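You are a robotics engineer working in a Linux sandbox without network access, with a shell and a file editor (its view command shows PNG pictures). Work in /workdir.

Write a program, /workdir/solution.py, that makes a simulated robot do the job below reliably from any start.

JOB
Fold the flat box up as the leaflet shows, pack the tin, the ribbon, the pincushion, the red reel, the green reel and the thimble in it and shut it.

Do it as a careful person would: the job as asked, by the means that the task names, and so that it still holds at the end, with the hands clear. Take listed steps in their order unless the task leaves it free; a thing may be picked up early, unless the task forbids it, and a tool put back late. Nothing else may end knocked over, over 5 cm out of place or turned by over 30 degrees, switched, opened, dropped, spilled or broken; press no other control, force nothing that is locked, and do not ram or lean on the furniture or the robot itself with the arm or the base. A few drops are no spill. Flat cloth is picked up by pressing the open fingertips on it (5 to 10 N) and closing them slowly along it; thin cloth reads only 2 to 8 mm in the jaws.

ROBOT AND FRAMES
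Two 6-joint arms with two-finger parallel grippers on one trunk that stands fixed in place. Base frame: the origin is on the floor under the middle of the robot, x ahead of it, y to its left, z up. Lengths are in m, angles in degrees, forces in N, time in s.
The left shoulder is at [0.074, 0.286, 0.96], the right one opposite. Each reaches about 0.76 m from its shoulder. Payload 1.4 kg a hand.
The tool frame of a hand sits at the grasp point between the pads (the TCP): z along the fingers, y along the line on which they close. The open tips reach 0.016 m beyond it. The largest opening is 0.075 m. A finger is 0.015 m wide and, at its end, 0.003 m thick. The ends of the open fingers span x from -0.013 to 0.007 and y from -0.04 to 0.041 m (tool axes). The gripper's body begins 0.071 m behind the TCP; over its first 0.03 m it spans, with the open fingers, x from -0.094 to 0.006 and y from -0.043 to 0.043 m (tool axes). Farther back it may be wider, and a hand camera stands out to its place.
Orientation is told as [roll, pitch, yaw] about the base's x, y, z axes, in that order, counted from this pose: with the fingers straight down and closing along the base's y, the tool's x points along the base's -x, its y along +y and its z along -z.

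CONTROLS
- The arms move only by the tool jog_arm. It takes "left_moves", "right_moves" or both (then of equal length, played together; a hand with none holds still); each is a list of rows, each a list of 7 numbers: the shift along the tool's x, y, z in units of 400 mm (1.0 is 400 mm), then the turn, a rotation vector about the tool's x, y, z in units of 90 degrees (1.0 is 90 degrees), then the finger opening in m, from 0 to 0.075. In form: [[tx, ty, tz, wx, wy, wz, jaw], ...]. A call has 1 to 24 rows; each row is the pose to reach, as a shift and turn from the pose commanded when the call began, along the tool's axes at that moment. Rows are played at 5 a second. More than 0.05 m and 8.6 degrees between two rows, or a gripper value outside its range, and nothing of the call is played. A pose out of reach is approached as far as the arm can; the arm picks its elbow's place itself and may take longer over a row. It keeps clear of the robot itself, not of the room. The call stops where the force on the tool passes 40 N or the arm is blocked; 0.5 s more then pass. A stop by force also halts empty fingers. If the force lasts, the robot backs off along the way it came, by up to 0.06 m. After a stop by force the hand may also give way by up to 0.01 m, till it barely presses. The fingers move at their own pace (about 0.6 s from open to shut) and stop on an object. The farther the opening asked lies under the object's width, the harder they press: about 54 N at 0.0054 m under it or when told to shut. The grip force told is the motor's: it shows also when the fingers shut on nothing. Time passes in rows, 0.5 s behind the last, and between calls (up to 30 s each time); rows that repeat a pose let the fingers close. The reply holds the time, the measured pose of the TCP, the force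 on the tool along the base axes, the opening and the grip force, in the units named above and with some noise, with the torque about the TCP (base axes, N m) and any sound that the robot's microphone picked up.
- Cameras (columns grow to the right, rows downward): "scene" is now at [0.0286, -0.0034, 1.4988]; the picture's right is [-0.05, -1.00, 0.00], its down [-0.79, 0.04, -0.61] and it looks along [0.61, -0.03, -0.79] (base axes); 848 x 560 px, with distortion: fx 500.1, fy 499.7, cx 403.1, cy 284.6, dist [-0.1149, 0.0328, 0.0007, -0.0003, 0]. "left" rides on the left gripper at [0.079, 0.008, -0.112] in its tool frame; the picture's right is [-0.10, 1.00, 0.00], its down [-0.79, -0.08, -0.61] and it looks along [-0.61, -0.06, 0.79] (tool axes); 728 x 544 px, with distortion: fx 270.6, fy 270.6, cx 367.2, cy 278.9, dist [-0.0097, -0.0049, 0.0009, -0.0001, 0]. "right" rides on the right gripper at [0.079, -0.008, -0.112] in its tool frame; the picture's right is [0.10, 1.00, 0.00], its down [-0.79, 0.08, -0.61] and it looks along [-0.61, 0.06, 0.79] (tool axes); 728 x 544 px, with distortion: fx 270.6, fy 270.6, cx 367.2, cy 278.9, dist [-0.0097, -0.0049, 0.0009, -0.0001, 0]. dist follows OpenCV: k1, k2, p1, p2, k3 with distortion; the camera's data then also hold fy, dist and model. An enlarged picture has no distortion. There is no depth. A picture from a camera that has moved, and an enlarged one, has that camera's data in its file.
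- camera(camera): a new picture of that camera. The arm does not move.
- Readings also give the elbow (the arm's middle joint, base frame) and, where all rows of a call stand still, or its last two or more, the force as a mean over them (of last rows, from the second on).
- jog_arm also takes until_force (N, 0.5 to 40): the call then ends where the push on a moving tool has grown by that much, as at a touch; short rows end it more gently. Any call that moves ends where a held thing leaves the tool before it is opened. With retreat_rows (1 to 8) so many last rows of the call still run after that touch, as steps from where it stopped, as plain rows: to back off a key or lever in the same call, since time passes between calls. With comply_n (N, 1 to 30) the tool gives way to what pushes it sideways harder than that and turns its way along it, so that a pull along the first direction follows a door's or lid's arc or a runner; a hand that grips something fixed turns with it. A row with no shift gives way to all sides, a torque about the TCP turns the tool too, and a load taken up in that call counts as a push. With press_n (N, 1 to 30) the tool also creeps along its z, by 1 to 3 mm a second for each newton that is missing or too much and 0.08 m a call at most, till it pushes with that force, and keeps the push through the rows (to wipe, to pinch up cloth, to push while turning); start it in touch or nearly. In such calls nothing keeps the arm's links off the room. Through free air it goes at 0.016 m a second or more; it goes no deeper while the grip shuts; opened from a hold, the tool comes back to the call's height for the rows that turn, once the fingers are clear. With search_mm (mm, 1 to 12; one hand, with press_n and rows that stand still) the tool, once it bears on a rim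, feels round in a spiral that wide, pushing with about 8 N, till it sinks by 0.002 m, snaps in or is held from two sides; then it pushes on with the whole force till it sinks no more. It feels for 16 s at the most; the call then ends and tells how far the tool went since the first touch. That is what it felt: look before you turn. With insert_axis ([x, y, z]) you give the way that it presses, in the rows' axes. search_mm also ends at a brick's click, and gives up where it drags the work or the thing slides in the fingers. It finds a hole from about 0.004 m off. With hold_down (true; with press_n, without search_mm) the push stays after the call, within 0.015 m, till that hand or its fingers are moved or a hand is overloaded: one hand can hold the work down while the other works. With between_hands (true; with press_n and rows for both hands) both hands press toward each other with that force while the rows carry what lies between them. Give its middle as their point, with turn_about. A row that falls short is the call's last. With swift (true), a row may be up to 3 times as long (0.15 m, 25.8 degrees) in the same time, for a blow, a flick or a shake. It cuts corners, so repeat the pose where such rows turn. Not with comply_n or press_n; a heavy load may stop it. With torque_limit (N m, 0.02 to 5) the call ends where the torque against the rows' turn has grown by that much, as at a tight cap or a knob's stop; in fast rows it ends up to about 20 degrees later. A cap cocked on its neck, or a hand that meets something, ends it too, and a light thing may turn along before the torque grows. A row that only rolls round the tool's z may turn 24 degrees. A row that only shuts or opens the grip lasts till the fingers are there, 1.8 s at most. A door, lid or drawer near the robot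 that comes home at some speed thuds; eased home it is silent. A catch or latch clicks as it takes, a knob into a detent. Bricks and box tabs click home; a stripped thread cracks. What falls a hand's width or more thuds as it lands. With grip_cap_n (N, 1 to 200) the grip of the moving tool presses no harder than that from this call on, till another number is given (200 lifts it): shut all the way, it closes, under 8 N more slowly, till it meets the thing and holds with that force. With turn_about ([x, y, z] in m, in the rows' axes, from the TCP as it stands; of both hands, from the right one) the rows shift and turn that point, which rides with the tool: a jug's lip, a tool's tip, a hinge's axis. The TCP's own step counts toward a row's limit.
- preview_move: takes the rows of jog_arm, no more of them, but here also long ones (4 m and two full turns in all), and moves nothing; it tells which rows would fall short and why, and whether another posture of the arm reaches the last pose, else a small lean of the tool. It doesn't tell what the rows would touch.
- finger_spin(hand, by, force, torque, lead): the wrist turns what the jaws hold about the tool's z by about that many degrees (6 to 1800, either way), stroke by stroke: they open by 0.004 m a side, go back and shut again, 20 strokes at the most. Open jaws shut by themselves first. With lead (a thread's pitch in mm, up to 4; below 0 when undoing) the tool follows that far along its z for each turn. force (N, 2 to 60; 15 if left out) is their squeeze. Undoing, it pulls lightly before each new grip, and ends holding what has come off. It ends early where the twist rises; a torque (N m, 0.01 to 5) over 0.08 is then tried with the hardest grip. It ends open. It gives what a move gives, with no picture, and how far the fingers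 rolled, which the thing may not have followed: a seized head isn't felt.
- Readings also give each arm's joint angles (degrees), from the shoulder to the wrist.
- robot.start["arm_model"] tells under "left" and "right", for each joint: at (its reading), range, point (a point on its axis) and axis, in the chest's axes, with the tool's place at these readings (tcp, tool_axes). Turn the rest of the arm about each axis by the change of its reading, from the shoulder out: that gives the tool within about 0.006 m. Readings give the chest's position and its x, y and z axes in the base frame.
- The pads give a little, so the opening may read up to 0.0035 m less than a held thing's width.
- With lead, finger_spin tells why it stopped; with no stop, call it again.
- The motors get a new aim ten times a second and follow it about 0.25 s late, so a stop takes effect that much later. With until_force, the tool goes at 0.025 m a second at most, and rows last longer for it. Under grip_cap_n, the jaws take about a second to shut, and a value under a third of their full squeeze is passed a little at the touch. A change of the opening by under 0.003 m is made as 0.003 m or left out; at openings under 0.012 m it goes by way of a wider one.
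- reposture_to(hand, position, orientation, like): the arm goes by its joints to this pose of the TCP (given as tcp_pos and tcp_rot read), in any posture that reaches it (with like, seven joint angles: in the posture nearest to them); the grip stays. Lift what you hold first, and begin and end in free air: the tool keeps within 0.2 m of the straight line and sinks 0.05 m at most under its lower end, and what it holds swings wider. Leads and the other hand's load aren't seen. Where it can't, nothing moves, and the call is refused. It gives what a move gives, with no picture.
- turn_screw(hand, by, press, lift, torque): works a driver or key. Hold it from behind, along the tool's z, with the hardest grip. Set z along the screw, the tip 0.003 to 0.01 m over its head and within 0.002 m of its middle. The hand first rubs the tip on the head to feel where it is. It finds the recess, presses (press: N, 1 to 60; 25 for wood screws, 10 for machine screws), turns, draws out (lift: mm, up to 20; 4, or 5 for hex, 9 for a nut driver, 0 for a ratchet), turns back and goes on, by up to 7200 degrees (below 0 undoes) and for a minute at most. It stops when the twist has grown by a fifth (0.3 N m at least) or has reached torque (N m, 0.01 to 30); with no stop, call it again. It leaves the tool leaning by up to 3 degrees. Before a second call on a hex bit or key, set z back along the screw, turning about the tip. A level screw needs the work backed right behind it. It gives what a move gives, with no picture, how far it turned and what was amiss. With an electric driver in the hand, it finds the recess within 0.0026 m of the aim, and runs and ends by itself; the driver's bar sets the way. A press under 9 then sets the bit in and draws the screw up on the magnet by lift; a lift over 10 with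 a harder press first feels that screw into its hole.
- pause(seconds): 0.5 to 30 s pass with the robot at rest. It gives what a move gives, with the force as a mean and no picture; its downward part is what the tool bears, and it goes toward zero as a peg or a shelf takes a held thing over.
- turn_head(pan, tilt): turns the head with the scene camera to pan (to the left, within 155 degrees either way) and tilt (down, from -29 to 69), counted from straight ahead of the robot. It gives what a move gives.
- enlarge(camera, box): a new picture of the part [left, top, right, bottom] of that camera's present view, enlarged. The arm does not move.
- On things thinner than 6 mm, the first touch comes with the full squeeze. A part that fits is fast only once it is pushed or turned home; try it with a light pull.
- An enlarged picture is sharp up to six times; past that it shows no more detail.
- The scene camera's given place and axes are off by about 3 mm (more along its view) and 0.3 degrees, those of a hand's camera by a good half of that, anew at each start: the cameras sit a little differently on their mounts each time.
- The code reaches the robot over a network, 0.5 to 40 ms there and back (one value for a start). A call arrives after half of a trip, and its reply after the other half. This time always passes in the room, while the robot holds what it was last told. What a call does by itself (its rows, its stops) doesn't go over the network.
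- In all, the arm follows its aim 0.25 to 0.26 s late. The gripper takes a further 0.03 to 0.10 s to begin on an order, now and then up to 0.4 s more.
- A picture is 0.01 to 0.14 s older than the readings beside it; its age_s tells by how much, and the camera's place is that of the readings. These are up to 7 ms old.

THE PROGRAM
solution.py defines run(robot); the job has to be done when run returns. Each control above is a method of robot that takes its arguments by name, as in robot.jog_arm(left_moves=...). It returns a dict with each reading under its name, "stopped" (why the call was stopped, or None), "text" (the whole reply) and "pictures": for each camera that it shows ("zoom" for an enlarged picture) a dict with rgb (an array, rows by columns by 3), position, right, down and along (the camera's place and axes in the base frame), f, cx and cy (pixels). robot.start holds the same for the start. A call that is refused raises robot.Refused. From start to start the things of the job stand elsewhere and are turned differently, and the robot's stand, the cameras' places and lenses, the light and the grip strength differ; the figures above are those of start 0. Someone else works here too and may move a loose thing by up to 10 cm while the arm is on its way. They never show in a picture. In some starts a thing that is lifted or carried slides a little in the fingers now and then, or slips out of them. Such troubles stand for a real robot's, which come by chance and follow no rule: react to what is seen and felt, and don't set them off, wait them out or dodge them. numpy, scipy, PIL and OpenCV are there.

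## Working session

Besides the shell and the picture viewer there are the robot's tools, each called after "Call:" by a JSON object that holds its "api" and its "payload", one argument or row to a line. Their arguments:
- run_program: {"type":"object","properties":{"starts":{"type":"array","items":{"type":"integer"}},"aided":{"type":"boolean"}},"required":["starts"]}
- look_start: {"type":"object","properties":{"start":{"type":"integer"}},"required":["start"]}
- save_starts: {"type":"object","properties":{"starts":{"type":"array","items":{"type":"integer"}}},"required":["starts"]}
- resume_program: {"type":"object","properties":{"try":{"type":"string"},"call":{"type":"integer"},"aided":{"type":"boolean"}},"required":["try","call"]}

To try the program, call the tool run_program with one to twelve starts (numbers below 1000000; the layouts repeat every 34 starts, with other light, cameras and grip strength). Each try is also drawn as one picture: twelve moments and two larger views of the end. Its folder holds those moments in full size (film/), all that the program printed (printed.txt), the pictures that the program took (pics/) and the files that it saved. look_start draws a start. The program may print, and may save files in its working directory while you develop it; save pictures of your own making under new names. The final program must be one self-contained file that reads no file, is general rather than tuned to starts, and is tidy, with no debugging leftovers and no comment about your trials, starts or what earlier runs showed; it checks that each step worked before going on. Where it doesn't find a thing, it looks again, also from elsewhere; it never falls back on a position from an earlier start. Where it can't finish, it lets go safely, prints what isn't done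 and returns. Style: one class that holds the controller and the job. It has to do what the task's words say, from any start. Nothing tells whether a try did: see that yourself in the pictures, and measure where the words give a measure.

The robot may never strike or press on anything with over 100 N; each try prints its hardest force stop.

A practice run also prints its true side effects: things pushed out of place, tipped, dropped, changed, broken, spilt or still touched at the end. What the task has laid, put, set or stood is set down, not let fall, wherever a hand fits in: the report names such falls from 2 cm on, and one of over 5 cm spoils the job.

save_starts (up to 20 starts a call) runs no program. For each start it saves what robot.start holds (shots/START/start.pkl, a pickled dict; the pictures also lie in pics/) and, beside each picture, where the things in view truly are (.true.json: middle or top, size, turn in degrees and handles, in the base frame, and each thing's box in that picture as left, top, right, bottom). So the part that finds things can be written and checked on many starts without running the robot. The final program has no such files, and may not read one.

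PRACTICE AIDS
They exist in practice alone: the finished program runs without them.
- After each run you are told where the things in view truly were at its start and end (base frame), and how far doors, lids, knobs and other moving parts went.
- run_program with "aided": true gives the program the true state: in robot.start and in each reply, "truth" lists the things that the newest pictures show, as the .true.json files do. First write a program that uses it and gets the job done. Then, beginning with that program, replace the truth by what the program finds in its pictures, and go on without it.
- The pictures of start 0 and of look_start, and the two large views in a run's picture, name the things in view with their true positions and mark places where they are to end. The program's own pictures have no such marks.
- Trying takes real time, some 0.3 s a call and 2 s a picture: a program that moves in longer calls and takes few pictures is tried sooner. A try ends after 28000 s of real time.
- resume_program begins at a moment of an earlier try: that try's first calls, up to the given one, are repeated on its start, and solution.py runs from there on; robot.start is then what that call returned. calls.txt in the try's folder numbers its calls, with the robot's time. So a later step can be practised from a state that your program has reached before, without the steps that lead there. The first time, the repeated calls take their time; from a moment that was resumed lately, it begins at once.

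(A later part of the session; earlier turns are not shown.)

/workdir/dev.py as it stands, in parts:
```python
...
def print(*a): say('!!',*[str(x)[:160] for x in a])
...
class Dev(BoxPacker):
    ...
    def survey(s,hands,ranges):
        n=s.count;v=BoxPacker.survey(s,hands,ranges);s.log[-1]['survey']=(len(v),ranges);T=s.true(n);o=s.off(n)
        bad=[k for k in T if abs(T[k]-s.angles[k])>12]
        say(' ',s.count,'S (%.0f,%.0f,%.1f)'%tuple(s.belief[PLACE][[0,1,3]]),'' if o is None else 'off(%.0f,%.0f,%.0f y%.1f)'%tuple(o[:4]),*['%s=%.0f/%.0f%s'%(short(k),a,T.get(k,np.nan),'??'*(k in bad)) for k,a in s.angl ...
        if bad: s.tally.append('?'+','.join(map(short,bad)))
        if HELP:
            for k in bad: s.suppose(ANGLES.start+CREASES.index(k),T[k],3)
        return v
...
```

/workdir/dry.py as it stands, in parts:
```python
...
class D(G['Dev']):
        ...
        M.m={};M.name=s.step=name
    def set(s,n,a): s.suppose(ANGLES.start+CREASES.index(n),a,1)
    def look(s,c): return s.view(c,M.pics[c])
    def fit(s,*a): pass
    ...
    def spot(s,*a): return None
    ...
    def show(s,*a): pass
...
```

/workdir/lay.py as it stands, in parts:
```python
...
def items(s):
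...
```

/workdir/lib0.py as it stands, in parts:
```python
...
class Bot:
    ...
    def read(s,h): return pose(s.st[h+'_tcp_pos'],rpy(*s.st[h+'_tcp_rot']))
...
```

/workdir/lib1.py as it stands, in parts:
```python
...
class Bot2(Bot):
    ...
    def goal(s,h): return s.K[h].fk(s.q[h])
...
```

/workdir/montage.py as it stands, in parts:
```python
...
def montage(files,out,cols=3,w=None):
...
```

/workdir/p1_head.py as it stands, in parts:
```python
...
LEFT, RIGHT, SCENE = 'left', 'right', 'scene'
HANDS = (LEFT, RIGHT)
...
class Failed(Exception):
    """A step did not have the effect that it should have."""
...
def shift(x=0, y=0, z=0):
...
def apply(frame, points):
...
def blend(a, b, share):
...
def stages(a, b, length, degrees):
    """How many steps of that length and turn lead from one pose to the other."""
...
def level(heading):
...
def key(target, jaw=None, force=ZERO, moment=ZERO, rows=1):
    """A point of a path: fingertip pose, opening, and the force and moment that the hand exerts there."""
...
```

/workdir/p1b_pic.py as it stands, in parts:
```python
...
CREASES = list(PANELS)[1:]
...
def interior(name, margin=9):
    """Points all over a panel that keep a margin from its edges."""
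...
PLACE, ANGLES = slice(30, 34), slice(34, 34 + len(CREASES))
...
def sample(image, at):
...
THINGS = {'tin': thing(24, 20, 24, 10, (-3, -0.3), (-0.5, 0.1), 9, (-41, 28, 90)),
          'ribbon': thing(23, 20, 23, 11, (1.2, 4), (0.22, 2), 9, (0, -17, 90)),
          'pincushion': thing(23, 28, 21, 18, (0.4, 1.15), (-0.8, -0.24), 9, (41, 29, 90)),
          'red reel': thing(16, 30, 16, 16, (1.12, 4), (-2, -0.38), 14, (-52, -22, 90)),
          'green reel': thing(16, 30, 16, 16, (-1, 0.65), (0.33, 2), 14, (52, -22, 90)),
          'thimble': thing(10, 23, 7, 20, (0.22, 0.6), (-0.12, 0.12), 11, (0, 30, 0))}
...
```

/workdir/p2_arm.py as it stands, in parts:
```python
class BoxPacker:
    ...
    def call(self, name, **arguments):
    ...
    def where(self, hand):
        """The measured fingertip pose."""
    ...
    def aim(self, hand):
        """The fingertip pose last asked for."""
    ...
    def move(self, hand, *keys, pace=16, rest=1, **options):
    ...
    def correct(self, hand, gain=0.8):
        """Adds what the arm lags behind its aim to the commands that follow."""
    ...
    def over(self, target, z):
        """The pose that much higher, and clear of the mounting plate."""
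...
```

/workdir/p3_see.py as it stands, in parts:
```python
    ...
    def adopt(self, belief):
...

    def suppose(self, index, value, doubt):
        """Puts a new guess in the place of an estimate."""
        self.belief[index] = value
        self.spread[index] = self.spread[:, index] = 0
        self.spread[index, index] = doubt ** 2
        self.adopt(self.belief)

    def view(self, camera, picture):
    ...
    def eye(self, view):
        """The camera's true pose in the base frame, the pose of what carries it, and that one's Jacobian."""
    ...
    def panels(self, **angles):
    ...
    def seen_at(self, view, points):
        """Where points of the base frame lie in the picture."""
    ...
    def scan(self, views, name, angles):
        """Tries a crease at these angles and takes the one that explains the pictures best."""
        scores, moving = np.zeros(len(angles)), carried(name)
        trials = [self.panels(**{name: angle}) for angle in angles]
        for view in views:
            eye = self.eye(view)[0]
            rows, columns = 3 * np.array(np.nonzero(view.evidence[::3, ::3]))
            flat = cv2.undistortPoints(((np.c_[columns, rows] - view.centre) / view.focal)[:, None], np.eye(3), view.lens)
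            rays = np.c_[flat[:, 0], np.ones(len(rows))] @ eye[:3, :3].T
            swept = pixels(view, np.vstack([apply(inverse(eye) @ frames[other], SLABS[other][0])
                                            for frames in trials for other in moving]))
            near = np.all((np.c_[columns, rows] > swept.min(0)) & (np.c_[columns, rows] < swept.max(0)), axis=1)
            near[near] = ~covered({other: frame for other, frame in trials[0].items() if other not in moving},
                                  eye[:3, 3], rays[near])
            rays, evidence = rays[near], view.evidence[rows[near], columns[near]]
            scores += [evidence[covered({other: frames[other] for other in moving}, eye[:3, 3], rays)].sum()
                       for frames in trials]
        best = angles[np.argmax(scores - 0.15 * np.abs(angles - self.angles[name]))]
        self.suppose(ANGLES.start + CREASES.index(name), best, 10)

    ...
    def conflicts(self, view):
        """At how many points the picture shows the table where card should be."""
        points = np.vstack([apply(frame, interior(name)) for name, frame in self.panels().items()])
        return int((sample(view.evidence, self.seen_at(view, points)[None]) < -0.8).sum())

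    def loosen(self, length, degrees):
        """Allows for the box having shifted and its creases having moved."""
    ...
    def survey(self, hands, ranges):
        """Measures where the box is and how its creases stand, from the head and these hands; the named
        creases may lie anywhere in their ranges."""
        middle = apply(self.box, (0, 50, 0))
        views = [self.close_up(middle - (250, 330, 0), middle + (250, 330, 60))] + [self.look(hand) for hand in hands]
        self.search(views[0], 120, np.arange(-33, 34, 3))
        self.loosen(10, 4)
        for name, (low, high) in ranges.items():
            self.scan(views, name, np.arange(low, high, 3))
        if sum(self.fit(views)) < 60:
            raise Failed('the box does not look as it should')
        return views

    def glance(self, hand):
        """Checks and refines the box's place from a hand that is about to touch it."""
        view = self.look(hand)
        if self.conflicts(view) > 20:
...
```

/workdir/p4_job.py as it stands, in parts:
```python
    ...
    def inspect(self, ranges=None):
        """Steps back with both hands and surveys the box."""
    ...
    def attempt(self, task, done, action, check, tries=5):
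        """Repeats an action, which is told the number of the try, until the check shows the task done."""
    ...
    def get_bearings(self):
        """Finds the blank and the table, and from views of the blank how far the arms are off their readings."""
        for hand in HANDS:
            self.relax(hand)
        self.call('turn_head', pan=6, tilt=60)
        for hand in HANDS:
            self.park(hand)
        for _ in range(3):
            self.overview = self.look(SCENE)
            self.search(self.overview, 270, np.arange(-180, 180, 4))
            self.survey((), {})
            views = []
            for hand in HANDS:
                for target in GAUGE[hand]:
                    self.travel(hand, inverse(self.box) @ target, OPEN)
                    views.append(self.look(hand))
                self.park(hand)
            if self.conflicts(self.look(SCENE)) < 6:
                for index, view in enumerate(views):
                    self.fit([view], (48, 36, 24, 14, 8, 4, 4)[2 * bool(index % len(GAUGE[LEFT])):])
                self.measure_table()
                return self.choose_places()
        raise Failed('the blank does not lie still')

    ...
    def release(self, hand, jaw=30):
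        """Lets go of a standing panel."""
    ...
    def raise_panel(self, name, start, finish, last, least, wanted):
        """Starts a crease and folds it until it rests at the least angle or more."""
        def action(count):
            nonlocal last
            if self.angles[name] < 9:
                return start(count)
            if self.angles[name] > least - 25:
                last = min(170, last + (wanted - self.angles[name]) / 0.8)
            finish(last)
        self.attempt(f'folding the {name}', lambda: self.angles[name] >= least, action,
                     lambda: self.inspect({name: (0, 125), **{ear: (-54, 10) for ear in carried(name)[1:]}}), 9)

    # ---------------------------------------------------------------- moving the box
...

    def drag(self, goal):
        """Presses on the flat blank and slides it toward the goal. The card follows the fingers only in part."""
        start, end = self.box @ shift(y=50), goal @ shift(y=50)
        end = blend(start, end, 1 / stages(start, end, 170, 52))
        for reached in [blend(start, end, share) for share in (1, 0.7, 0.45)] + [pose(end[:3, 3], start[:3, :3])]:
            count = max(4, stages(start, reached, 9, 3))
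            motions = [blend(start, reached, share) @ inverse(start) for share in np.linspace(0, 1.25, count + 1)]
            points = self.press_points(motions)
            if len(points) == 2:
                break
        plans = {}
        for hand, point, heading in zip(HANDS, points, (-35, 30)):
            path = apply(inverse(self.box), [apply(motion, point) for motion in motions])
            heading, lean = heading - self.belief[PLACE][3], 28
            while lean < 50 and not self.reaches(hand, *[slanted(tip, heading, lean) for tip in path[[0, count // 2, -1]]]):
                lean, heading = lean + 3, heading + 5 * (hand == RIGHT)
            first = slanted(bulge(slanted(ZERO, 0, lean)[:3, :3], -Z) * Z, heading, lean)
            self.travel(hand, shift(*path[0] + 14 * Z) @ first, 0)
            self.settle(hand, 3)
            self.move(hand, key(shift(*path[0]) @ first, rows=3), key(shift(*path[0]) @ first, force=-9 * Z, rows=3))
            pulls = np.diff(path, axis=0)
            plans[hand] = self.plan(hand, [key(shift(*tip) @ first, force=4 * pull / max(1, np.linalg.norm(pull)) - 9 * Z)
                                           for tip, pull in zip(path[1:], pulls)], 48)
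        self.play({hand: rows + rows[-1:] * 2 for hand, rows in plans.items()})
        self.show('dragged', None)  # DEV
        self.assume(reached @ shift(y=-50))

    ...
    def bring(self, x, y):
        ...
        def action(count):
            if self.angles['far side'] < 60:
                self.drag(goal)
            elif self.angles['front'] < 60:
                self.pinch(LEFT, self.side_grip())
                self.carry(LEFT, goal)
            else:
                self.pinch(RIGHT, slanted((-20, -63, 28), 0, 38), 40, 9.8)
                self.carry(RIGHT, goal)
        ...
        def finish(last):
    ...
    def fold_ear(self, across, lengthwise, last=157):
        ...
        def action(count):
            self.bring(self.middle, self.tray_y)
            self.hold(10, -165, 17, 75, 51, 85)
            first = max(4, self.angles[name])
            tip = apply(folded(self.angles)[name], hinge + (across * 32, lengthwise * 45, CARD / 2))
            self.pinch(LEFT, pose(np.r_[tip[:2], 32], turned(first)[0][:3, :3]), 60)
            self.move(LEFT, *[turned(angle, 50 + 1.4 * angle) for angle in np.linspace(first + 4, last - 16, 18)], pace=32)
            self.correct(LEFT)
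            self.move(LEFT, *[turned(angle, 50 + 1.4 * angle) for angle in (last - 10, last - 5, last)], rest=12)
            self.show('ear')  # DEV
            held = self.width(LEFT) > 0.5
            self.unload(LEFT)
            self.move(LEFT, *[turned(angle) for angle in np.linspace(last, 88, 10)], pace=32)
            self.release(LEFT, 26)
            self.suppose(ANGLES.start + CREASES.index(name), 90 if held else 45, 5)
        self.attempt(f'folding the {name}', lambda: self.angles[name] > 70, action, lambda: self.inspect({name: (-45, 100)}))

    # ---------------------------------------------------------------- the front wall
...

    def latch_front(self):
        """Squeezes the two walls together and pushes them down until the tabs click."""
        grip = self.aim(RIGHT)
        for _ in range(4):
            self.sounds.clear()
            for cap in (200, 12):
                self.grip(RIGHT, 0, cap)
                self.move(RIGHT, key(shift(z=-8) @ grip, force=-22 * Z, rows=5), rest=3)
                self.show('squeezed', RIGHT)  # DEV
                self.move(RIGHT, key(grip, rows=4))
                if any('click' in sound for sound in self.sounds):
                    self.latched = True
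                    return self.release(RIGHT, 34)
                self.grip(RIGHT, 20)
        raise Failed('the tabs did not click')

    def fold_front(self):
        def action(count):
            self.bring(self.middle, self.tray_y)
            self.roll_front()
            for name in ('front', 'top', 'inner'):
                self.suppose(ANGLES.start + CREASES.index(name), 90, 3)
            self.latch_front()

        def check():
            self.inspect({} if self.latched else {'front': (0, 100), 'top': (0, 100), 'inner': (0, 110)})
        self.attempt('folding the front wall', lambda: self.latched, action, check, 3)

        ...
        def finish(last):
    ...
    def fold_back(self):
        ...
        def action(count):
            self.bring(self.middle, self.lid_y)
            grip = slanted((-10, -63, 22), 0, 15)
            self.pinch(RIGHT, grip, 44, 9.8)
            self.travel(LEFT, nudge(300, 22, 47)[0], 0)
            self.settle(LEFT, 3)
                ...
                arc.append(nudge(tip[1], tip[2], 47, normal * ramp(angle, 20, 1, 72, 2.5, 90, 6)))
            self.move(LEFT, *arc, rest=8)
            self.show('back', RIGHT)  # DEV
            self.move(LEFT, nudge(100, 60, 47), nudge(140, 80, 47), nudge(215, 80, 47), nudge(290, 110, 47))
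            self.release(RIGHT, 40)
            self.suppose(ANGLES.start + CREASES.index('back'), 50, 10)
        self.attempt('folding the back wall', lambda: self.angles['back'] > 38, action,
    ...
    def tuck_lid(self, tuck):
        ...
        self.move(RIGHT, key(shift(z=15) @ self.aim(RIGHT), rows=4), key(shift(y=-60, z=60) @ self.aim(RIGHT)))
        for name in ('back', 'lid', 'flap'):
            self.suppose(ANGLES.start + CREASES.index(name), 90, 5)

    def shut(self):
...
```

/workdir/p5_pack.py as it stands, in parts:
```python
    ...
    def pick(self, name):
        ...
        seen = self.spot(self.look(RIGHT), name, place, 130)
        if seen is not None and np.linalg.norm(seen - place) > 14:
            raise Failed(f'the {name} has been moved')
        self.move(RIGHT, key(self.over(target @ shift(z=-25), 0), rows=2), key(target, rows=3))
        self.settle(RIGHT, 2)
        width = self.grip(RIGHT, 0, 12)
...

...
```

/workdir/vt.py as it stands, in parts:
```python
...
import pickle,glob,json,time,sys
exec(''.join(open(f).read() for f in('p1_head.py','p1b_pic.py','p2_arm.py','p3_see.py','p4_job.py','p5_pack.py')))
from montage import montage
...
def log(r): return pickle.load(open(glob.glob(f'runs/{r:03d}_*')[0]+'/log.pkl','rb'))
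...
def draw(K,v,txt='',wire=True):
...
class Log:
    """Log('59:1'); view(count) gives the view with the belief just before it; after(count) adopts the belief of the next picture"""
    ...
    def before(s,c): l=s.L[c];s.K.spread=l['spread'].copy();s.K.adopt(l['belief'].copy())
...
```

```bash
cd /workdir && python3 - <<'E'
import re
def sub(f,a,b):
    s=open(f).read();assert s.count(a)==1,(f,a,s.count(a));open(f,'w').write(s.replace(a,b))
sub('p3_see.py','''        points = np.vstack([apply(frame, interior(name)) for name, frame in self.panels().items()])
        return int((sample(view.evidence, self.seen_at(view, points)[None]) < -0.8).sum())
''','''        eye, points = self.eye(view)[0][:3, 3], []
        for name, frame in self.panels().items():
            inner = apply(frame, interior(name))
            points.append(inner[np.abs((inner - eye) @ frame[:3, 2]) > 0.4 * np.linalg.norm(inner - eye, axis=1)])
        table = cv2.erode((view.evidence < -0.8).astype(np.uint8), np.ones((5, 5)))
        return int(sample(table, self.seen_at(view, np.vstack(points))[None]).sum())
''')
sub('p4_job.py','''    def drag(self, goal):
        """Presses on the flat blank and slides it toward the goal. The card follows the fingers only in part."""
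        start, end = self.box @ shift(y=50), goal @ shift(y=50)
        end = blend(start, end, 1 / stages(start, end, 170, 52))
''','''    def drag(self, goal, stroke):
        """Presses on the flat blank and slides it toward the goal. The card follows the fingers only in part."""
        start, end = self.box @ shift(y=50), goal @ shift(y=50)
        end = blend(start, end, 1 / stages(start, end, stroke, 0.3 * stroke))
''')
sub('p4_job.py','zip(HANDS, points, (-35, 30))','zip(HANDS, points, (-45, 55))')
sub('p4_job.py','self.drag(goal)','self.drag(goal, (175, 175, 90)[count % 3])')
sub('p4_job.py','''            self.suppose(ANGLES.start + CREASES.index(name), 90 if held else 45, 5)
        self.attempt(f'folding the {name}', lambda: self.angles[name] > 70, action, lambda: self.inspect({name: (-45, 100)}))
''','''            if held:
                self.expect({name: 88}, 5)

        def done():
            return self.angles[name] > 70
        self.attempt(f'folding the {name}', done, action, lambda: self.inspect({} if done() else {name: (-45, 100)}))
''')
sub('p3_see.py','''    def suppose(self, index, value, doubt):
        """Puts a new guess in the place of an estimate."""
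        self.belief[index] = value
        self.spread[index] = self.spread[:, index] = 0
        self.spread[index, index] = doubt ** 2
        self.adopt(self.belief)
''','''    def expect(self, angles, doubt):
        """Puts new guesses in the place of these creases' estimates."""
        for name, angle in angles.items():
            index = ANGLES.start + CREASES.index(name)
            self.belief[index] = angle
            self.spread[index] = self.spread[:, index] = 0
            self.spread[index, index] = doubt ** 2
        self.adopt(self.belief)
''')
sub('p3_see.py','self.suppose(ANGLES.start + CREASES.index(name), best, 10)','self.expect({name: best}, 10)')
sub('p3_see.py','''        self.loosen(10, 4)
        for name, (low, high) in ranges.items():
            self.scan(views, name, np.arange(low, high, 3))
        if sum(self.fit(views)) < 60:
            raise Failed('the box does not look as it should')
''','''        self.loosen(10, 4)
        spread = self.spread.copy()
        for _ in range(2 if ranges else 1):
            self.spread = spread.copy()
            for name, (low, high) in ranges.items():
                self.scan(views, name, np.arange(low, high, 3))
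            agreeing = sum(self.fit(views))
        if agreeing < 60:
            raise Failed('the box does not look as it should')
''')
s=open('p4_job.py').read()
a=s.index('    def latch_front');b=s.index('    def fold_front')
s=s[:a]+'''    def latch_front(self):
        """Squeezes the two walls together and slides the fingers down them, so that they push the tabs home."""
        grip = self.aim(RIGHT)
        self.sounds.clear()
        self.grip(RIGHT, 0, 30)
        for cap in (12, 9, 16, 12, 20, 7):
            self.grip(RIGHT, 17)
            self.move(RIGHT, key(shift(z=7) @ grip, rows=3))
            self.grip(RIGHT, 0, cap)
            self.move(RIGHT, key(shift(z=-8) @ grip, force=-(10 + cap) * Z, rows=7), rest=3)
            self.show('squeezed', RIGHT)  # DEV
            self.move(RIGHT, key(shift(z=-8) @ grip, rows=3))
            if any('click' in sound for sound in self.sounds):
                self.latched = True
                return self.release(RIGHT, 34)
        raise Failed('the tabs did not click')

'''+s[b:]
open('p4_job.py','w').write(s)
sub('p4_job.py','''            for name in ('front', 'top', 'inner'):
                self.suppose(ANGLES.start + CREASES.index(name), 90, 3)
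''','''            self.expect({'front': 90, 'top': 80, 'inner': 100}, 3)
''')
sub('p4_job.py',"self.suppose(ANGLES.start + CREASES.index('back'), 50, 10)","self.expect({'back': 50}, 10)")
sub('p4_job.py','''        for name in ('back', 'lid', 'flap'):
            self.suppose(ANGLES.start + CREASES.index(name), 90, 5)
''','''        self.expect({'back': 90, 'lid': 90, 'flap': 90}, 5)
''')
sub('dev.py',"s.suppose(ANGLES.start+CREASES.index(k),T[k],3)","s.expect({k:T[k]},3)")
sub('dry.py',"s.suppose(ANGLES.start+CREASES.index(n),a,1)","s.expect({n:a},1)")
E
grep -n suppose p*.py vt.py dev.py dry.py; python3 mk.py; for n in 3 14 1; do python3 dry.py $n -q stop=far & done; wait
```

```text
far done | 0 troubles, 57 calls 2 s
far done box2 box3 | 0 troubles, 123 calls 3 s
far done | 0 troubles, 101 calls 7 s
```

```bash
cd /workdir && python3 mk.py 60:19 nw most=4 stop=shut
```

```text
resume 060_start19 768
```

Call:
{"api": "resume_program", "payload": {
  "try": "060_start19",
  "call": 768,
  "aided": true
}}

```text
start 19: the program ran to its end; ended at 1312 s after 601 calls; force stops 0; side effects: none; picture: runs/061_start19/film.png
truly, at the start (base frame, m): flat box middle [0.356, 0.097, 0.741], turned -3.0 degrees; tin middle [0.455, -0.147, 0.75], turned -59.0 degrees; flat box inside top [0.356, 0.099, 0.743], turned -3.0 degrees; ribbon middle [0.536, -0.123, 0.75], turned -149.0 degrees; pincushion middle [0.611, -0.041, 0.754], turned -13.0 degrees; red reel middle [0.578, -0.215, 0.755], turned -128.0 degrees; green reel middle [0.695, -0.074, 0.755], turned -25.0 degrees; thimble middle [0.322, -0.168, 0.751], turned -140.0 degrees; flat box left side middle [0.243, 0.103, 0.741], turned to -0.0 degrees (shut 90.0, open 0.0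); flat box back wall middle [0.361, 0.19, 0.741], turned to -0.0 degrees (shut 90.0, open 0.0); flat box left back ear middle [0.249, 0.196, 0.741], turned to 0.0 degrees (shut 90.0, open 0.0); flat box front wall middle [0.351, 0.004, 0.741], turned to -0.0 degrees (shut 90.0, open 0.0); flat box left front ear middle [0.238, 0.011, 0.741], turned to -0.0 degrees (shut 90.0, open 0.0); flat box wall top middle [0.349, -0.026, 0.741], turned to -0.0 degrees (shut 90.0, open 0.0); flat box right side middle [0.469, 0.091, 0.741], turned to -0.0 degrees (shut 90.0, open 0.0); flat box inner wall middle [0.347, -0.055, 0.741], turned to -0.0 degrees (shut 90.0, open 0.0)
truly, at the end (base frame, m): flat box middle [0.387, 0.111, 0.741], turned -1.0 degrees; tin middle [0.345, 0.135, 0.753], turned -8.0 degrees; flat box inside top [0.387, 0.113, 0.743], turned -1.0 degrees; ribbon middle [0.386, 0.082, 0.753], turned -80.0 degrees; pincushion middle [0.424, 0.133, 0.757], turned 48.0 degrees; red reel middle [0.337, 0.084, 0.758], turned -51.0 degrees; green reel middle [0.695, -0.074, 0.755], turned -25.0 degrees; thimble middle [0.322, -0.168, 0.751], turned -140.0 degrees; flat box lid flap middle [0.39, 0.301, 0.865], turned to 98.1 degrees (shut 90.0, open 0.0); flat box left lid wing middle [0.31, 0.26, 0.829], turned to 96.5 degrees (shut 90.0, open 0.0); flat box lid middle [0.39, 0.268, 0.812], turned to -0.1 degrees (shut 90.0, open 0.0); flat box right lid wing middle [0.471, 0.257, 0.829], turned to 91.9 degrees (shut 90.0, open 0.0); flat box back wall middle [0.388, 0.199, 0.758], turned to 37.9 degrees (shut 90.0, open 0.0); flat box left back ear middle [0.33, 0.175, 0.769], turned to 90.1 degrees (shut 90.0, open 0.0); flat box right back ear middle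 [0.446, 0.174, 0.769], turned to 90.0 degrees (shut 90.0, open 0.0); taped thread box middle [0.06, 0.846, 0.917], turned 0.0 degrees
truly, parts that move: flat box left side turns from 90 (shut) to 0 (open) degrees: -0 at the start, -0 to 146.9 on the way, 88.6 at the end; flat box back wall turns from 90 (shut) to 0 (open) degrees: -0 at the start, -0.7 to 90.5 on the way, 37.9 at the end; flat box left back ear turns from 90 (shut) to 0 (open) degrees: 0 at the start, -27.9 to 157.8 on the way, 90.1 at the end; flat box front wall turns from 90 (shut) to 0 (open) degrees: -0 at the start, -4.1 to 90.7 on the way, 89.6 at the end; flat box left front ear turns from 90 (shut) to 0 (open) degrees: -0 at the start, -21.8 to 155.8 on the way, 89.6 at the end; flat box wall top turns from 90 (shut) to 0 (open) degrees: -0 at the start, -0.1 to 98.5 on the way, 79.7 at the end; flat box right side turns from 90 (shut) to 0 (open) degrees: -0 at the start, -0 to 143.6 on the way, 88.8 at the end; flat box inner wall turns from 90 (shut) to 0 (open) degrees: -0 at the start, -0 to 109.1 on the way, 99.4 at the end
pack FAILED packing the green reel tin1 pin1 gr1 gr2 gr3 gr4 | 6 troubles, 1369 calls 531 s
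```

```bash
cd /workdir && cut -c1-200 runs/061_start19/dev.txt
```

```text
# nw 768 t755
 > folding the near wing 0 768
  773 g l [-0.5 -0.3 -0. ] off(6,5,3 y0.7)
  786 g r [ 2.2 -2.4  0.2] off(9,3,3 y0.4)
   797 tipped r(-35,-65,93.5) e(2,-2,2) w8.6 f(2,4,-1) nw=46 inn=100 top=80 box(-20,4,66 y0 t47)
  816 S (387,106,1.5) off(5,6,3 y0.5) top=88/80 inn=90/99 nw=24/23 c [0, 0, 0]
 > folding the near wing 1 816
  821 g r [-1.7 -1.4 -0.2] off(4,4,3 y0.6)
  834 g l [1.4 1.5 0. ] off(5,5,3 y0.6)
   858 over l(-26,204,21.5) e(12,1,3) w29.8 f(-4,-1,2) nw=163 box(5,5,3 y1 t0)
  873 S (387,107,1.6) off(6,5,3 y0.4) top=87/80 inn=90/99 nw=97/97 c [0, 0, 0]
# flap 873 t854
 > folding the flap 0 873
  878 g r [-3.3 -0.6 -0.3] off(4,5,3 y1.2)
  891 g l [ 4.1 -0.1 -0. ] off(6,4,3 y0.6)
   906 lift l(-6,232,39.5) e(2,-6,10) w49.9 f(3,5,1) fla=70 box(7,4,3 y1 t0)
  919 S (387,108,1.4) off(6,5,3 y0.6) top=88/80 inn=90/99 fla=33/34 c [0, 0, 0]
 > folding the flap 1 919
  924 g r [-2.8 -0.3 -0.2] off(5,5,3 y1.2)
  933 g l [ 3.7 -0.3 -0. ] off(6,5,3 y0.7)
   955 over l(14,201,10.9) e(6,1,-1) w30.1 f(1,2,5) fla=165 box(6,5,3 y1 t0)
  968 S (387,108,1.4) off(6,5,3 y0.6) top=88/80 inn=90/99 fla=98/98 c [0, 0, 0]
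# back 968 t947
 > folding the back wall 0 968
  973 g r [ 1.7 -2.8  0.1] off(8,2,3 y0.3)
   998 back r(-15,-69,17.5) e(-5,-6,-5) w8.6 f(-2,-1,15) bac=90 inn=100 top=80 box(6,-2,3 y0 t0)
  1015 S (391,111,1.2) off(5,5,2 y0.8) top=89/80 inn=90/99 bac=38/nan c [0, 0, 0]
# pack 1015 t997
  1020 S (392,112,1.4) off(4,4,2 y0.6) c [0]
  1023 things tin[-8 -6] rib[-7 -6] pin[-8 -8] red[-8 -8] gre[-6 -9] thi[-8 -4]
 > packing the tin 0 1023
   1045 picked r(44,-269,4.6) e(-5,-3,-4) w46.1 f(-2,-0,1) inn=99 top=80 box(4,4,2 y1 t0)
   stopped stopped in row 4 (right hand): the held thing left the tool; the commanded pose is now the measured one 1047
   restate r(50,-266,54.0) e(0,0,0) w35.5 f(1,0,-3)
!! packing the tin: the arm was stopped: stopped in row 4 (right hand): the held thing left the tool; the commanded pose is now the measured one
  1055 S (392,113,1.4) off(4,3,2 y0.6) c [0]
  1058 things tin[-8 -6] rib[-7 -6] pin[-8 -8] red[-8 -8] gre[-5 -8] thi[-8 -4]
 > packing the tin 1 1058
   1080 picked r(56,-273,5.6) e(-5,-2,-3) w46.4 f(-0,-1,0) inn=99 top=80 box(4,3,2 y1 t0)
  1089 g r [ 2.2 -2.  -0. ] off(6,1,2 y0.6)
   1102 set r(-43,26,11.4) e(-2,-2,3) w46.4 f(0,-2,5) inn=99 top=80 box(6,1,2 y1 t0)
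  1111 S (387,111,0.7) off(5,4,2 y0.3) c [0]
  1114 things rib[-7 -6] pin[-8 -8] red[-8 -8] gre[-6 -8] thi[-8 -4]
 > packing the ribbon 0 1114
   1136 picked r(142,-241,10.1) e(2,1,1) w44.2 f(-4,-1,2) inn=99 top=80 box(5,4,2 y0 t0)
  1145 g r [ 2.6 -1.1  0. ] off(8,3,2 y0.5)
   1158 set r(-3,-19,17.0) e(-3,-2,4) w44.2 f(-3,-4,7) inn=99 top=80 box(8,3,2 y0 t0)
  1167 S (388,111,0.7) off(5,4,2 y0.3) c [0]
  1170 things pin[-8 -8] red[-8 -8] gre[-6 -8] thi[-9 -4]
 > packing the pincushion 0 1170
!! packing the pincushion: the pincushion has been moved
  1186 S (387,111,0.7) off(5,4,2 y0.3) c [0]
  1189 things pin[-8 -6] red[-8 -8] gre[-6 -8] thi[-8 -4]
 > packing the pincushion 1 1189
   1205 picked r(186,-99,9.6) e(2,-1,1) w43.2 f(-7,-5,1) inn=99 top=80 box(5,4,2 y0 t0)
  1214 g r [ 1.6 -0.5  0. ] off(6,3,2 y0.4)
   1227 set r(37,25,14.3) e(-4,-4,2) w43.2 f(2,2,7) inn=99 top=80 box(6,3,2 y0 t0)
  1236 S (387,111,0.7) off(5,4,2 y0.3) c [0]
  1239 things red[-8 -8] gre[-6 -8] thi[-8 -4]
 > packing the red reel 0 1239
   1257 picked r(176,-337,11.6) e(-3,-1,-2) w31.0 f(0,1,1) inn=99 top=80 box(5,4,2 y0 t0)
  1266 g r [ 2.5 -2.3  0. ] off(8,1,2 y0.5)
   1275 set r(-53,-25,18.7) e(-1,-3,4) w31.0 f(-2,-2,8) inn=99 top=80 box(8,1,2 y0 t0)
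  1284 S (382,108,-1.6) off(5,4,2 y0.6) c [0]
  1287 things gre[-6 -8] thi[-9 -4]
 > packing the green reel 0 1287
!! packing the green reel: the green reel has been moved
  1305 S (382,108,-1.6) off(5,3,2 y0.6) c [0]
  1308 things gre[-6 -9] thi[-9 -4]
 > packing the green reel 1 1308
!! packing the green reel: the green reel has been moved
  1324 S (382,108,-1.7) off(5,3,2 y0.7) c [0]
  1327 things gre[-6 -9] thi[-9 -4]
 > packing the green reel 2 1327
!! packing the green reel: the green reel has been moved
  1345 S (382,108,-1.7) off(5,3,2 y0.7) c [0]
  1348 things gre[-6 -9] thi[-9 -4]
 > packing the green reel 3 1348
!! packing the green reel: the green reel has been moved
  1366 S (382,108,-1.7) off(5,3,2 y0.7) c [0]
  1369 things gre[-6 -9] thi[-9 -4]
 > packing the green reel 4 1369
FAILED packing the green reel
```

View /workdir/runs/061_start19/film.png

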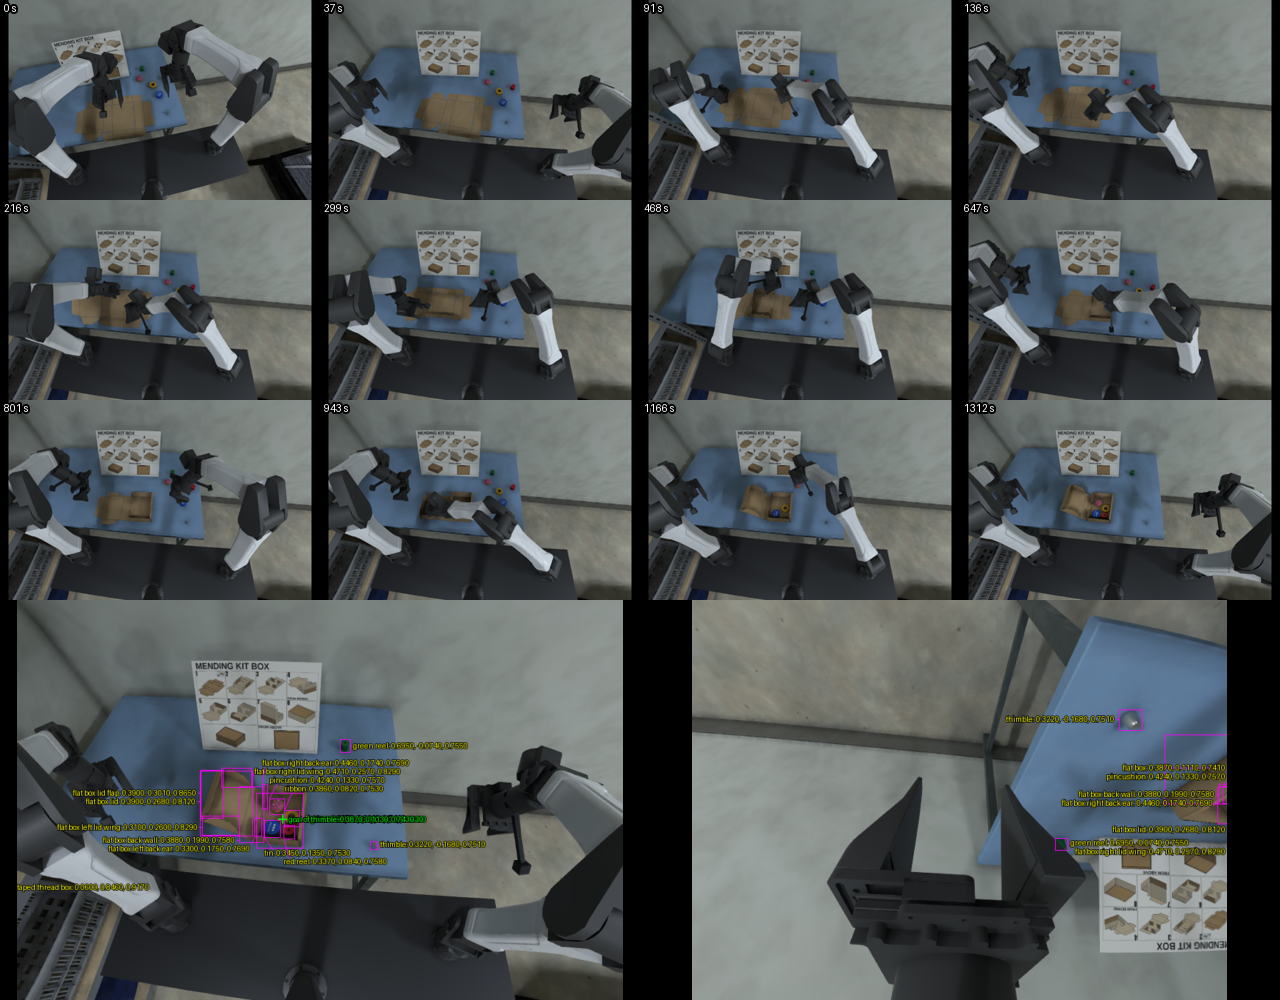

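```bash
cd /workdir && cat vt.py | head -40; python3 - <<'E'
import pickle
L=pickle.load(open('runs/061_start19/log.pkl','rb'))
print([(l['count'],l['cam']) for l in L if l['count']>1020 and l['cam']=='right'])
E
ls runs/061_start19/pics | head -5; ls runs/061_start19/pics | wc -l
```

```text
# offline vision test helpers
import pickle,glob,json,time,sys
exec(''.join(open(f).read() for f in('p1_head.py','p1b_pic.py','p2_arm.py','p3_see.py','p4_job.py','p5_pack.py')))
from montage import montage
np.set_printoptions(precision=1,suppress=True,linewidth=200,legacy='1.25')
class R0:
    def __init__(s,n): s.start=pickle.load(open(f'shots/{n}/start.pkl','rb'))
def packer(n): return BoxPacker(R0(n))
def log(r): return pickle.load(open(glob.glob(f'runs/{r:03d}_*')[0]+'/log.pkl','rb'))
def lview(K,l):
    K.state.update(l['state']);return K.view(l['cam'],l['pic'])
def draw(K,v,txt='',wire=True):
    im=np.clip(255*(v.rgb[...,::-1]/255.)**.75*1.1,0,255).astype(np.uint8).copy();E=inverse(K.eye(v)[0])
    if wire:
        for n,F in K.panels().items():
            o=np.c_[PANELS[n][3],np.full(len(PANELS[n][3]),1.5)];P=apply(E@F,o)
            if P[:,2].min()>20: cv2.polylines(im,[np.round(pixels(v,P)*16).astype(np.int32)],True,(255,255,255),1,cv2.LINE_AA,4)
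    if hasattr(v,'debug'):
        at,keep,miss=v.debug;m=np.full(len(at),99.);m[keep]=miss
        for u,e in zip(at,m):
            if np.abs(u).max()<3000: cv2.circle(im,tuple(np.round(u*16).astype(int).tolist()),24,(0,255,0) if abs(e)<1.5 else (0,0,255) if e<99 else (255,0,255),-1,cv2.LINE_AA,4)
    cv2.putText(im,txt,(5,28),0,.9,(0,255,255),2);return im
NAMES={'right side':'far side','left side':'near side','back wall':'back','front wall':'front','wall top':'top','inner wall':'inner','lid':'lid','lid flap':'flap','right lid wing':'far wing','left lid wing':'near wing'}
NAMES.update({f'{a} {e} ear':f'{b} {e} ear' for a,b in(('right','far'),('left','near')) for e in('back','front')})
def truth(T):
    T={t['name']:t for t in T or []};b=T.get('flat box')
    return (np.r_[np.multiply(b['centre'][:2],1000),b['yaw']] if b else None),{NAMES[n[9:]]:t['now'] for n,t in T.items() if 'now' in t}
def log2(r,n): return pickle.load(open(f'runs/{r:03d}_start{n}/log.pkl','rb'))

def rd(r):
    r,_,n=str(r).partition(':');return sorted(glob.glob(f'runs/{int(r):03d}_start{n or "*"}'))[0]
class Log:
    """Log('59:1'); view(count) gives the view with the belief just before it; after(count) adopts the belief of the next picture"""
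    def __init__(s,r):
        s.d=rd(r);s.L={l['count']:l for l in pickle.load(open(s.d+'/log.pkl','rb'))}
        import zlib;ck=pickle.load(open(s.d+'/ckpt.pkl','rb'));s.K=packer(19);s.K.__dict__.update(pickle.loads(zlib.decompress(list(ck.values())[-1][1])))
    def view(s,c):
        l=s.L[c];f=sorted(glob.glob(f'{s.d}/pics/*.png'),key=lambda f:int(f.split('/')[-1].split('_')[0]))[list(s.L).index(c)-len(s.L)];s.K.state.update(l['state']);s.K.tints=dict(l['tints'])
        return s.K.view(l['cam'],dict(l['pic'],rgb=cv2.imread(f)[...,::-1].copy()))
    def before(s,c): l=s.L[c];s.K.spread=l['spread'].copy();s.K.adopt(l['belief'].copy())
[(1034, 'right'), (1045, 'right'), (1069, 'right'), (1080, 'right'), (1089, 'right'), (1102, 'right'), (1125, 'right'), (1136, 'right'), (1145, 'right'), (1158, 'right'), (1179, 'right'), (1200, 'right'), (1205, 'right'), (1214, 'right'), (1227, 'right'), (1246, 'right'), (1257, 'right'), (1266, 'right'), (1275, 'right'), (1298, 'right'), (1317, 'right'), (1338, 'right'), (1359, 'right')]
1010_left.json
1010_left.png
1022_zoom.json
1022_zoom.png
1023_left.json
150
```

```bash
cd /workdir && cat > tmp/t20.py <<'E'
# t20.py run count:name ... : hand-camera estimate of a thing against the truth
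exec(open('vt.py').read())
G=Log(sys.argv[1]);O=[]
for a in sys.argv[2:]:
    c,n=a.split(':');c=int(c);n=[k for k in THINGS if k.startswith(n)][0];G.before(c);v=G.view(c);K=G.K
    T={t['name']:t for t in G.L[c]['truth']};p=np.multiply(T[n]['centre'],1000);p[2]=K.box[2,3]
    s=K.spot(v,n,p,130);print(c,n,'true',p,'hand-true',None if s is None else s-p,'tip-true',apply(K.box,K.where('right')[:3,3])-p,K.belief[6:12],K.belief[24:34])
    im=draw(K,v,a,False)
    for q,col in((p,(0,255,0)),(s,(0,0,255))):
        if q is not None:
            for z in(0,THINGS[n].height): cv2.polylines(im,[K.seen_at(v,np.array([q+Z*z+level(h)*THINGS[n].radius for h in range(0,360,15)])).astype(np.int32)],True,col,1)
    O.append(im)
montage(O,'tmp/m1.png',3,1500)
E
python3 tmp/t20.py 61 1034:tin 1125:rib 1179:pin 1200:pin 1246:red 1298:gre
```

```text
1034 tin true [ 455.  -147.   738.6] hand-true [-13.2  -6.    0. ] tip-true [-30.9 -15.   51. ] [-1.8  1.4  0.3  3.5 -0.3  3.5] [ -0.8  12.7 -11.6   0.4   0.6   1.  391.7 112.3 738.6   1.4]
1125 ribbon true [ 536.  -123.   738.6] hand-true [-15.4 -10.1   0. ] tip-true [-30.9 -15.2  50. ] [-1.8  1.4  0.3  3.5 -0.3  3.5] [ -0.9  12.6 -11.7   0.3   0.6   1.  386.6 111.1 738.6   0.7]
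1179 pincushion true [581.   22.  738.6] hand-true [-18.4 -17.6   0. ] tip-true [ -0.6 -82.3  51.7] [-1.8  1.4  0.3  3.5 -0.3  3.5] [ -0.9  12.6 -11.8   0.3   0.6   1.  387.5 111.1 738.6   0.7]
1200 pincushion true [581.   22.  738.6] hand-true [-18.2 -12.3   0. ] tip-true [-26.7 -17.5  55.1] [-1.8  1.4  0.3  3.5 -0.3  3.5] [ -1.   12.5 -11.8   0.3   0.6   1.  387.4 111.3 738.6   0.7]
1246 red reel true [ 578.  -215.   738.6] hand-true [-21.  -11.1   0. ] tip-true [-33.  -12.5  56. ] [-1.8  1.4  0.3  3.5 -0.3  3.5] [ -1.   12.5 -11.9   0.3   0.6   1.  386.9 111.3 738.6   0.7]
1298 green reel true [695.  -74.  738.6] hand-true [-23.6 -18.6   0. ] tip-true [-42.3 -21.5  44.8] [-1.8  1.3  0.3  3.5 -0.3  3.5] [ -1.   12.4 -12.    0.3   0.6   1.  382.1 107.5 738.6  -1.6]
```

View /workdir/tmp/m1.png

```text
read_image /workdir/tmp/m1.png failed: ret.returncode=1, ret.stderr=b'convert: the picture is 4500x2240 pixels; each side may be at most 4096\n'
```

```bash
cd /workdir && cat tr.py; python3 tr.py 1030 1050 2>&1 | cut -c1-150; python3 tr.py 1090 1104 | cut -c1-150; python3 tr.py 985 1002 | cut -c1-150
```

```text
import sys,glob,pickle
d=sorted(glob.glob('runs/*'))[-1];T=pickle.load(open(d+'/trace.pkl','rb'));a,b=int(sys.argv[1]),int(sys.argv[2])
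for t in T:
    if a<=int(t.split()[0])<=b: print(t)
1031 j r(25,-276,49.8) e(-1,-1,-3) w74.6 f(1,-0,-1) q[ 23 21 126 -2 90 -3]
1033 j r(26,-275,51.0) e(0,-0,-1) w74.6 f(0,-0,-3) q[ 23 20 126 -2 90 -3]
1036 j r(57,-264,18.2) e(8,2,9) w74.6 f(-3,-2,2) q[ 23 31 120 -7 90 -4]
1038 j r(56,-265,11.4) e(6,1,2) w74.6 f(0,1,3) q[ 22 32 120 -8 90 -4]
1040 j r(43,-267,4.2) e(-6,-1,-5) w74.6 f(1,-1,1) q[ 23 32 122 -8 90 -3]
1042 j r(44,-269,4.5) e(-5,-3,-5) w74.6 f(-3,-1,1) q[ 23 32 122 -8 90 -3]
1044 j r(44,-269,4.6) e(-5,-3,-4) w46.1 f(-2,-0,1) q[ 23 32 122 -8 90 -3]
1047 j r(50,-266,54.0) e(1,0,5) w35.5 f(1,0,-3) q[ 23 24 119  1 90 -4] STOP
1050 j r(50,-266,53.1) e(-0,-1,-1) w39.4 f(-1,-0,0) q[ 23 24 120  1 90 -4]
1091 j r(-41,26,70.5) e(-0,-2,-0) w46.4 f(-0,-2,2) q[ 55 46 75 29 72 -37]
1093 j r(-40,28,70.0) e(1,0,-1) w46.4 f(0,-1,2) q[ 55 47 75 28 72 -38]
1095 j r(-43,28,18.0) e(-2,-0,-3) w46.4 f(-0,-0,2) q[ 55 52 78 21 72 -37]
1097 j r(-41,27,18.3) e(-0,-1,-2) w46.4 f(-1,-2,-0) q[ 55 52 78 20 72 -37]
1099 j r(-41,28,18.7) e(-0,-0,-2) w46.4 f(0,2,-1) q[ 55 52 79 20 72 -38]
1101 j r(-43,26,11.4) e(-2,-2,3) w46.4 f(0,-2,5) q[ 55 52 79 19 72 -38]
1104 j r(-43,25,8.3) e(-2,-3,-0) w54.1 f(-2,-2,4) q[ 55 53 79 19 72 -38]
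985 j l(-1,299,19.0) e(-1,-1,-3) w0.0 f(-1,-1,-2) q[-35 63 73 74 52 -47]
987 j l(-1,300,19.1) e(-1,-0,-3) w0.0 f(2,0,-1) q[-35 63 73 74 52 -47]
989 j r(-9,-70,22.0) e(1,-3,-1) w8.6 f(4,3,1) q[46 43 93 21 93 40]
991 j l(5,218,52.5) e(5,6,2) w0.0 f(3,2,-1) q[-24 47 93 60 47 -35]
993 j r(-15,-62,17.6) e(-5,1,-4) w8.6 f(-0,-0,14) q[ 50 50 79 36 100 41]
995 j l(3,62,59.5) e(3,-7,13) w0.0 f(-0,6,2) q[ -2 38 110 30 40 -3]
997 j l(3,62,59.4) e(3,-7,13) w0.0 f(-1,5,2) q[ -2 38 110 30 40 -3]
1000 j l(4,293,117.0) e(4,3,7) w0.0 f(-4,-4,0) q[-34 49 74 84 51 -46]
1002 j r(-5,-62,27.3) e(5,1,5) w8.6 f(-1,-3,-2) q[ 50 50 77 37 102 42]
```

```bash
cd /workdir && cat > tmp/ed.py <<'E'
def sub(f,a,b):
    s=open(f).read();assert s.count(a)==1,(f,a,s.count(a));open(f,'w').write(s.replace(a,b))
def between(f,a,b,new):
    s=open(f).read();i=s.index(a);j=s.index(b,i);open(f,'w').write(s[:i]+new+s[j:])
E
python3 - <<'E'
exec(open('/workdir/tmp/ed.py').read())
sub('p4_job.py','''        def action(count):
            nonlocal last
            if self.angles[name] < 9:
                return start(count)
            if self.angles[name] > least - 25:
                last = min(170, last + (wanted - self.angles[name]) / 0.8)
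            finish(last)
''','''        def action(count):
            nonlocal last, pushed
            if self.angles[name] < 9:
                return start(count)
            if pushed and self.angles[name] > least - 22:
                last = min(170, last + (wanted - self.angles[name]) / 0.9)
            finish(last)
            pushed = True
        pushed = False
''')
sub('p4_job.py','''            self.move(LEFT, *arc, rest=8)
''','''            self.move(LEFT, *arc)
            self.call('pause', seconds=15)
''')
sub('p5_pack.py','''        if seen is not None and np.linalg.norm(seen - place) > 14:
            raise Failed(f'the {name} has been moved')
        self.move(RIGHT, key(self.over(target @ shift(z=-25), 0), rows=2), key(target, rows=3))
''','''        if seen is not None:
            if np.linalg.norm(seen - place) > 30:
                raise Failed(f'the {name} has been moved')
            target = shift(*0.85 * (seen - place) @ self.box[:3, :3]) @ target
        self.move(RIGHT, *[key(self.over(target @ shift(z=z), 0), rows=2) for z in (-50, -25)], key(target, rows=3), rest=3)
''')
sub('p2_arm.py','''        for _ in range(3):
            if np.linalg.norm((self.where(hand) - self.aim(hand))[:3, 3]) < tolerance:
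                return
            self.correct(hand, 1)
''','''        for gain in (0.9, 0.6, 0.6):
            if np.linalg.norm((self.where(hand) - self.aim(hand))[:3, 3]) < tolerance:
                return
            self.correct(hand, gain)
''')
sub('p1b_pic.py','(-52, -22, 90)','(-50, -22, 90)')
sub('p1b_pic.py','(52, -22, 90)','(50, -22, 90)')
E
python3 mk.py && python3 dry.py 19 -q && python3 mk.py 60:19 nw most=3
```

```text
  near   !! cplate 26@149r28[185  57 839]:tip_up<start
  front  !! cplate 28@398r28[201 173 855]:latch_front<fold_front
  fw     !! cplate 29@460r28[195  41 844]:rise<release
  shut   !! card -33@896l:together<both
end done gr1 | 0 troubles, 913 calls 31 s
resume 060_start19 768
```

Call:
{"api": "resume_program", "payload": {
  "try": "060_start19",
  "call": 768,
  "aided": true
}}

```text
start 19: the program ran to its end; ended at 1233 s after 484 calls; force stops 0; side effects: kit pincushion was dropped, not set down; pincushion was let fall 5 cm into its place; picture: runs/062_start19/film.png
truly, at the start (base frame, m): flat box middle [0.356, 0.097, 0.741], turned -3.0 degrees; tin middle [0.455, -0.147, 0.75], turned -59.0 degrees; flat box inside top [0.356, 0.099, 0.743], turned -3.0 degrees; ribbon middle [0.536, -0.123, 0.75], turned -149.0 degrees; pincushion middle [0.611, -0.041, 0.754], turned -13.0 degrees; red reel middle [0.578, -0.215, 0.755], turned -128.0 degrees; green reel middle [0.695, -0.074, 0.755], turned -25.0 degrees; thimble middle [0.322, -0.168, 0.751], turned -140.0 degrees; flat box left side middle [0.243, 0.103, 0.741], turned to -0.0 degrees (shut 90.0, open 0.0); flat box back wall middle [0.361, 0.19, 0.741], turned to -0.0 degrees (shut 90.0, open 0.0); flat box left back ear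 middle [0.249, 0.196, 0.741], turned to 0.0 degrees (shut 90.0, open 0.0); flat box front wall middle [0.351, 0.004, 0.741], turned to -0.0 degrees (shut 90.0, open 0.0); flat box left front ear middle [0.238, 0.011, 0.741], turned to -0.0 degrees (shut 90.0, open 0.0); flat box wall top middle [0.349, -0.026, 0.741], turned to -0.0 degrees (shut 90.0, open 0.0); flat box right side middle [0.469, 0.091, 0.741], turned to -0.0 degrees (shut 90.0, open 0.0); flat box inner wall middle [0.347, -0.055, 0.741], turned to -0.0 degrees (shut 90.0, open 0.0)
truly, at the end (base frame, m): flat box middle [0.408, 0.059, 0.741], turned -8.0 degrees; tin middle [0.368, 0.088, 0.753], turned 0.0 degrees; flat box inside top [0.408, 0.061, 0.743], turned -8.0 degrees; ribbon middle [0.4, 0.04, 0.753], turned -88.0 degrees; pincushion middle [0.465, 0.022, 0.765], turned -13.0 degrees; red reel middle [0.578, -0.215, 0.755], turned -128.0 degrees; green reel middle [0.695, -0.074, 0.755], turned -25.0 degrees; thimble middle [0.322, -0.168, 0.751], turned -140.0 degrees; flat box lid flap middle [0.437, 0.268, 0.86], turned to 65.2 degrees (shut 90.0, open 0.0); flat box left lid wing middle [0.35, 0.223, 0.823], turned to 95.6 degrees (shut 90.0, open 0.0); flat box lid middle [0.43, 0.22, 0.805], turned to -2.3 degrees (shut 90.0, open 0.0); flat box right lid wing middle [0.51, 0.2, 0.824], turned to 91.8 degrees (shut 90.0, open 0.0); taped thread box middle [0.06, 0.846, 0.917], turned 0.0 degrees; flat box left back ear middle [0.359, 0.13, 0.769], turned to 90.8 degrees (shut 90.0, open 0.0); flat box back wall middle [0.42, 0.147, 0.757], turned to 35.1 degrees (shut 90.0, open 0.0); flat box wall top middle [0.399, -0.003, 0.795], turned to 80.0 degrees (shut 90.0, open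 0.0)
truly, parts that move: flat box left side turns from 90 (shut) to 0 (open) degrees: -0 at the start, -0 to 88.8 on the way, 88.7 at the end; flat box back wall turns from 90 (shut) to 0 (open) degrees: -0 at the start, -0.1 to 90.5 on the way, 35.1 at the end; flat box left back ear turns from 90 (shut) to 0 (open) degrees: 0 at the start, 0 to 91.2 on the way, 90.8 at the end; flat box front wall turns from 90 (shut) to 0 (open) degrees: -0 at the start, -0 to 90.3 on the way, 89.5 at the end; flat box left front ear turns from 90 (shut) to 0 (open) degrees: -0 at the start, -0 to 89.9 on the way, 89.7 at the end; flat box wall top turns from 90 (shut) to 0 (open) degrees: -0 at the start, -0 to 80.5 on the way, 80 at the end; flat box right side turns from 90 (shut) to 0 (open) degrees: -0 at the start, -0 to 89 on the way, 88.7 at the end; flat box inner wall turns from 90 (shut) to 0 (open) degrees: -0 at the start, -0 to 100.9 on the way, 99.1 at the end
pack FAILED packing the pincushion ?top pin1 pin2 pin3 | 3 troubles, 1252 calls 536 s
```

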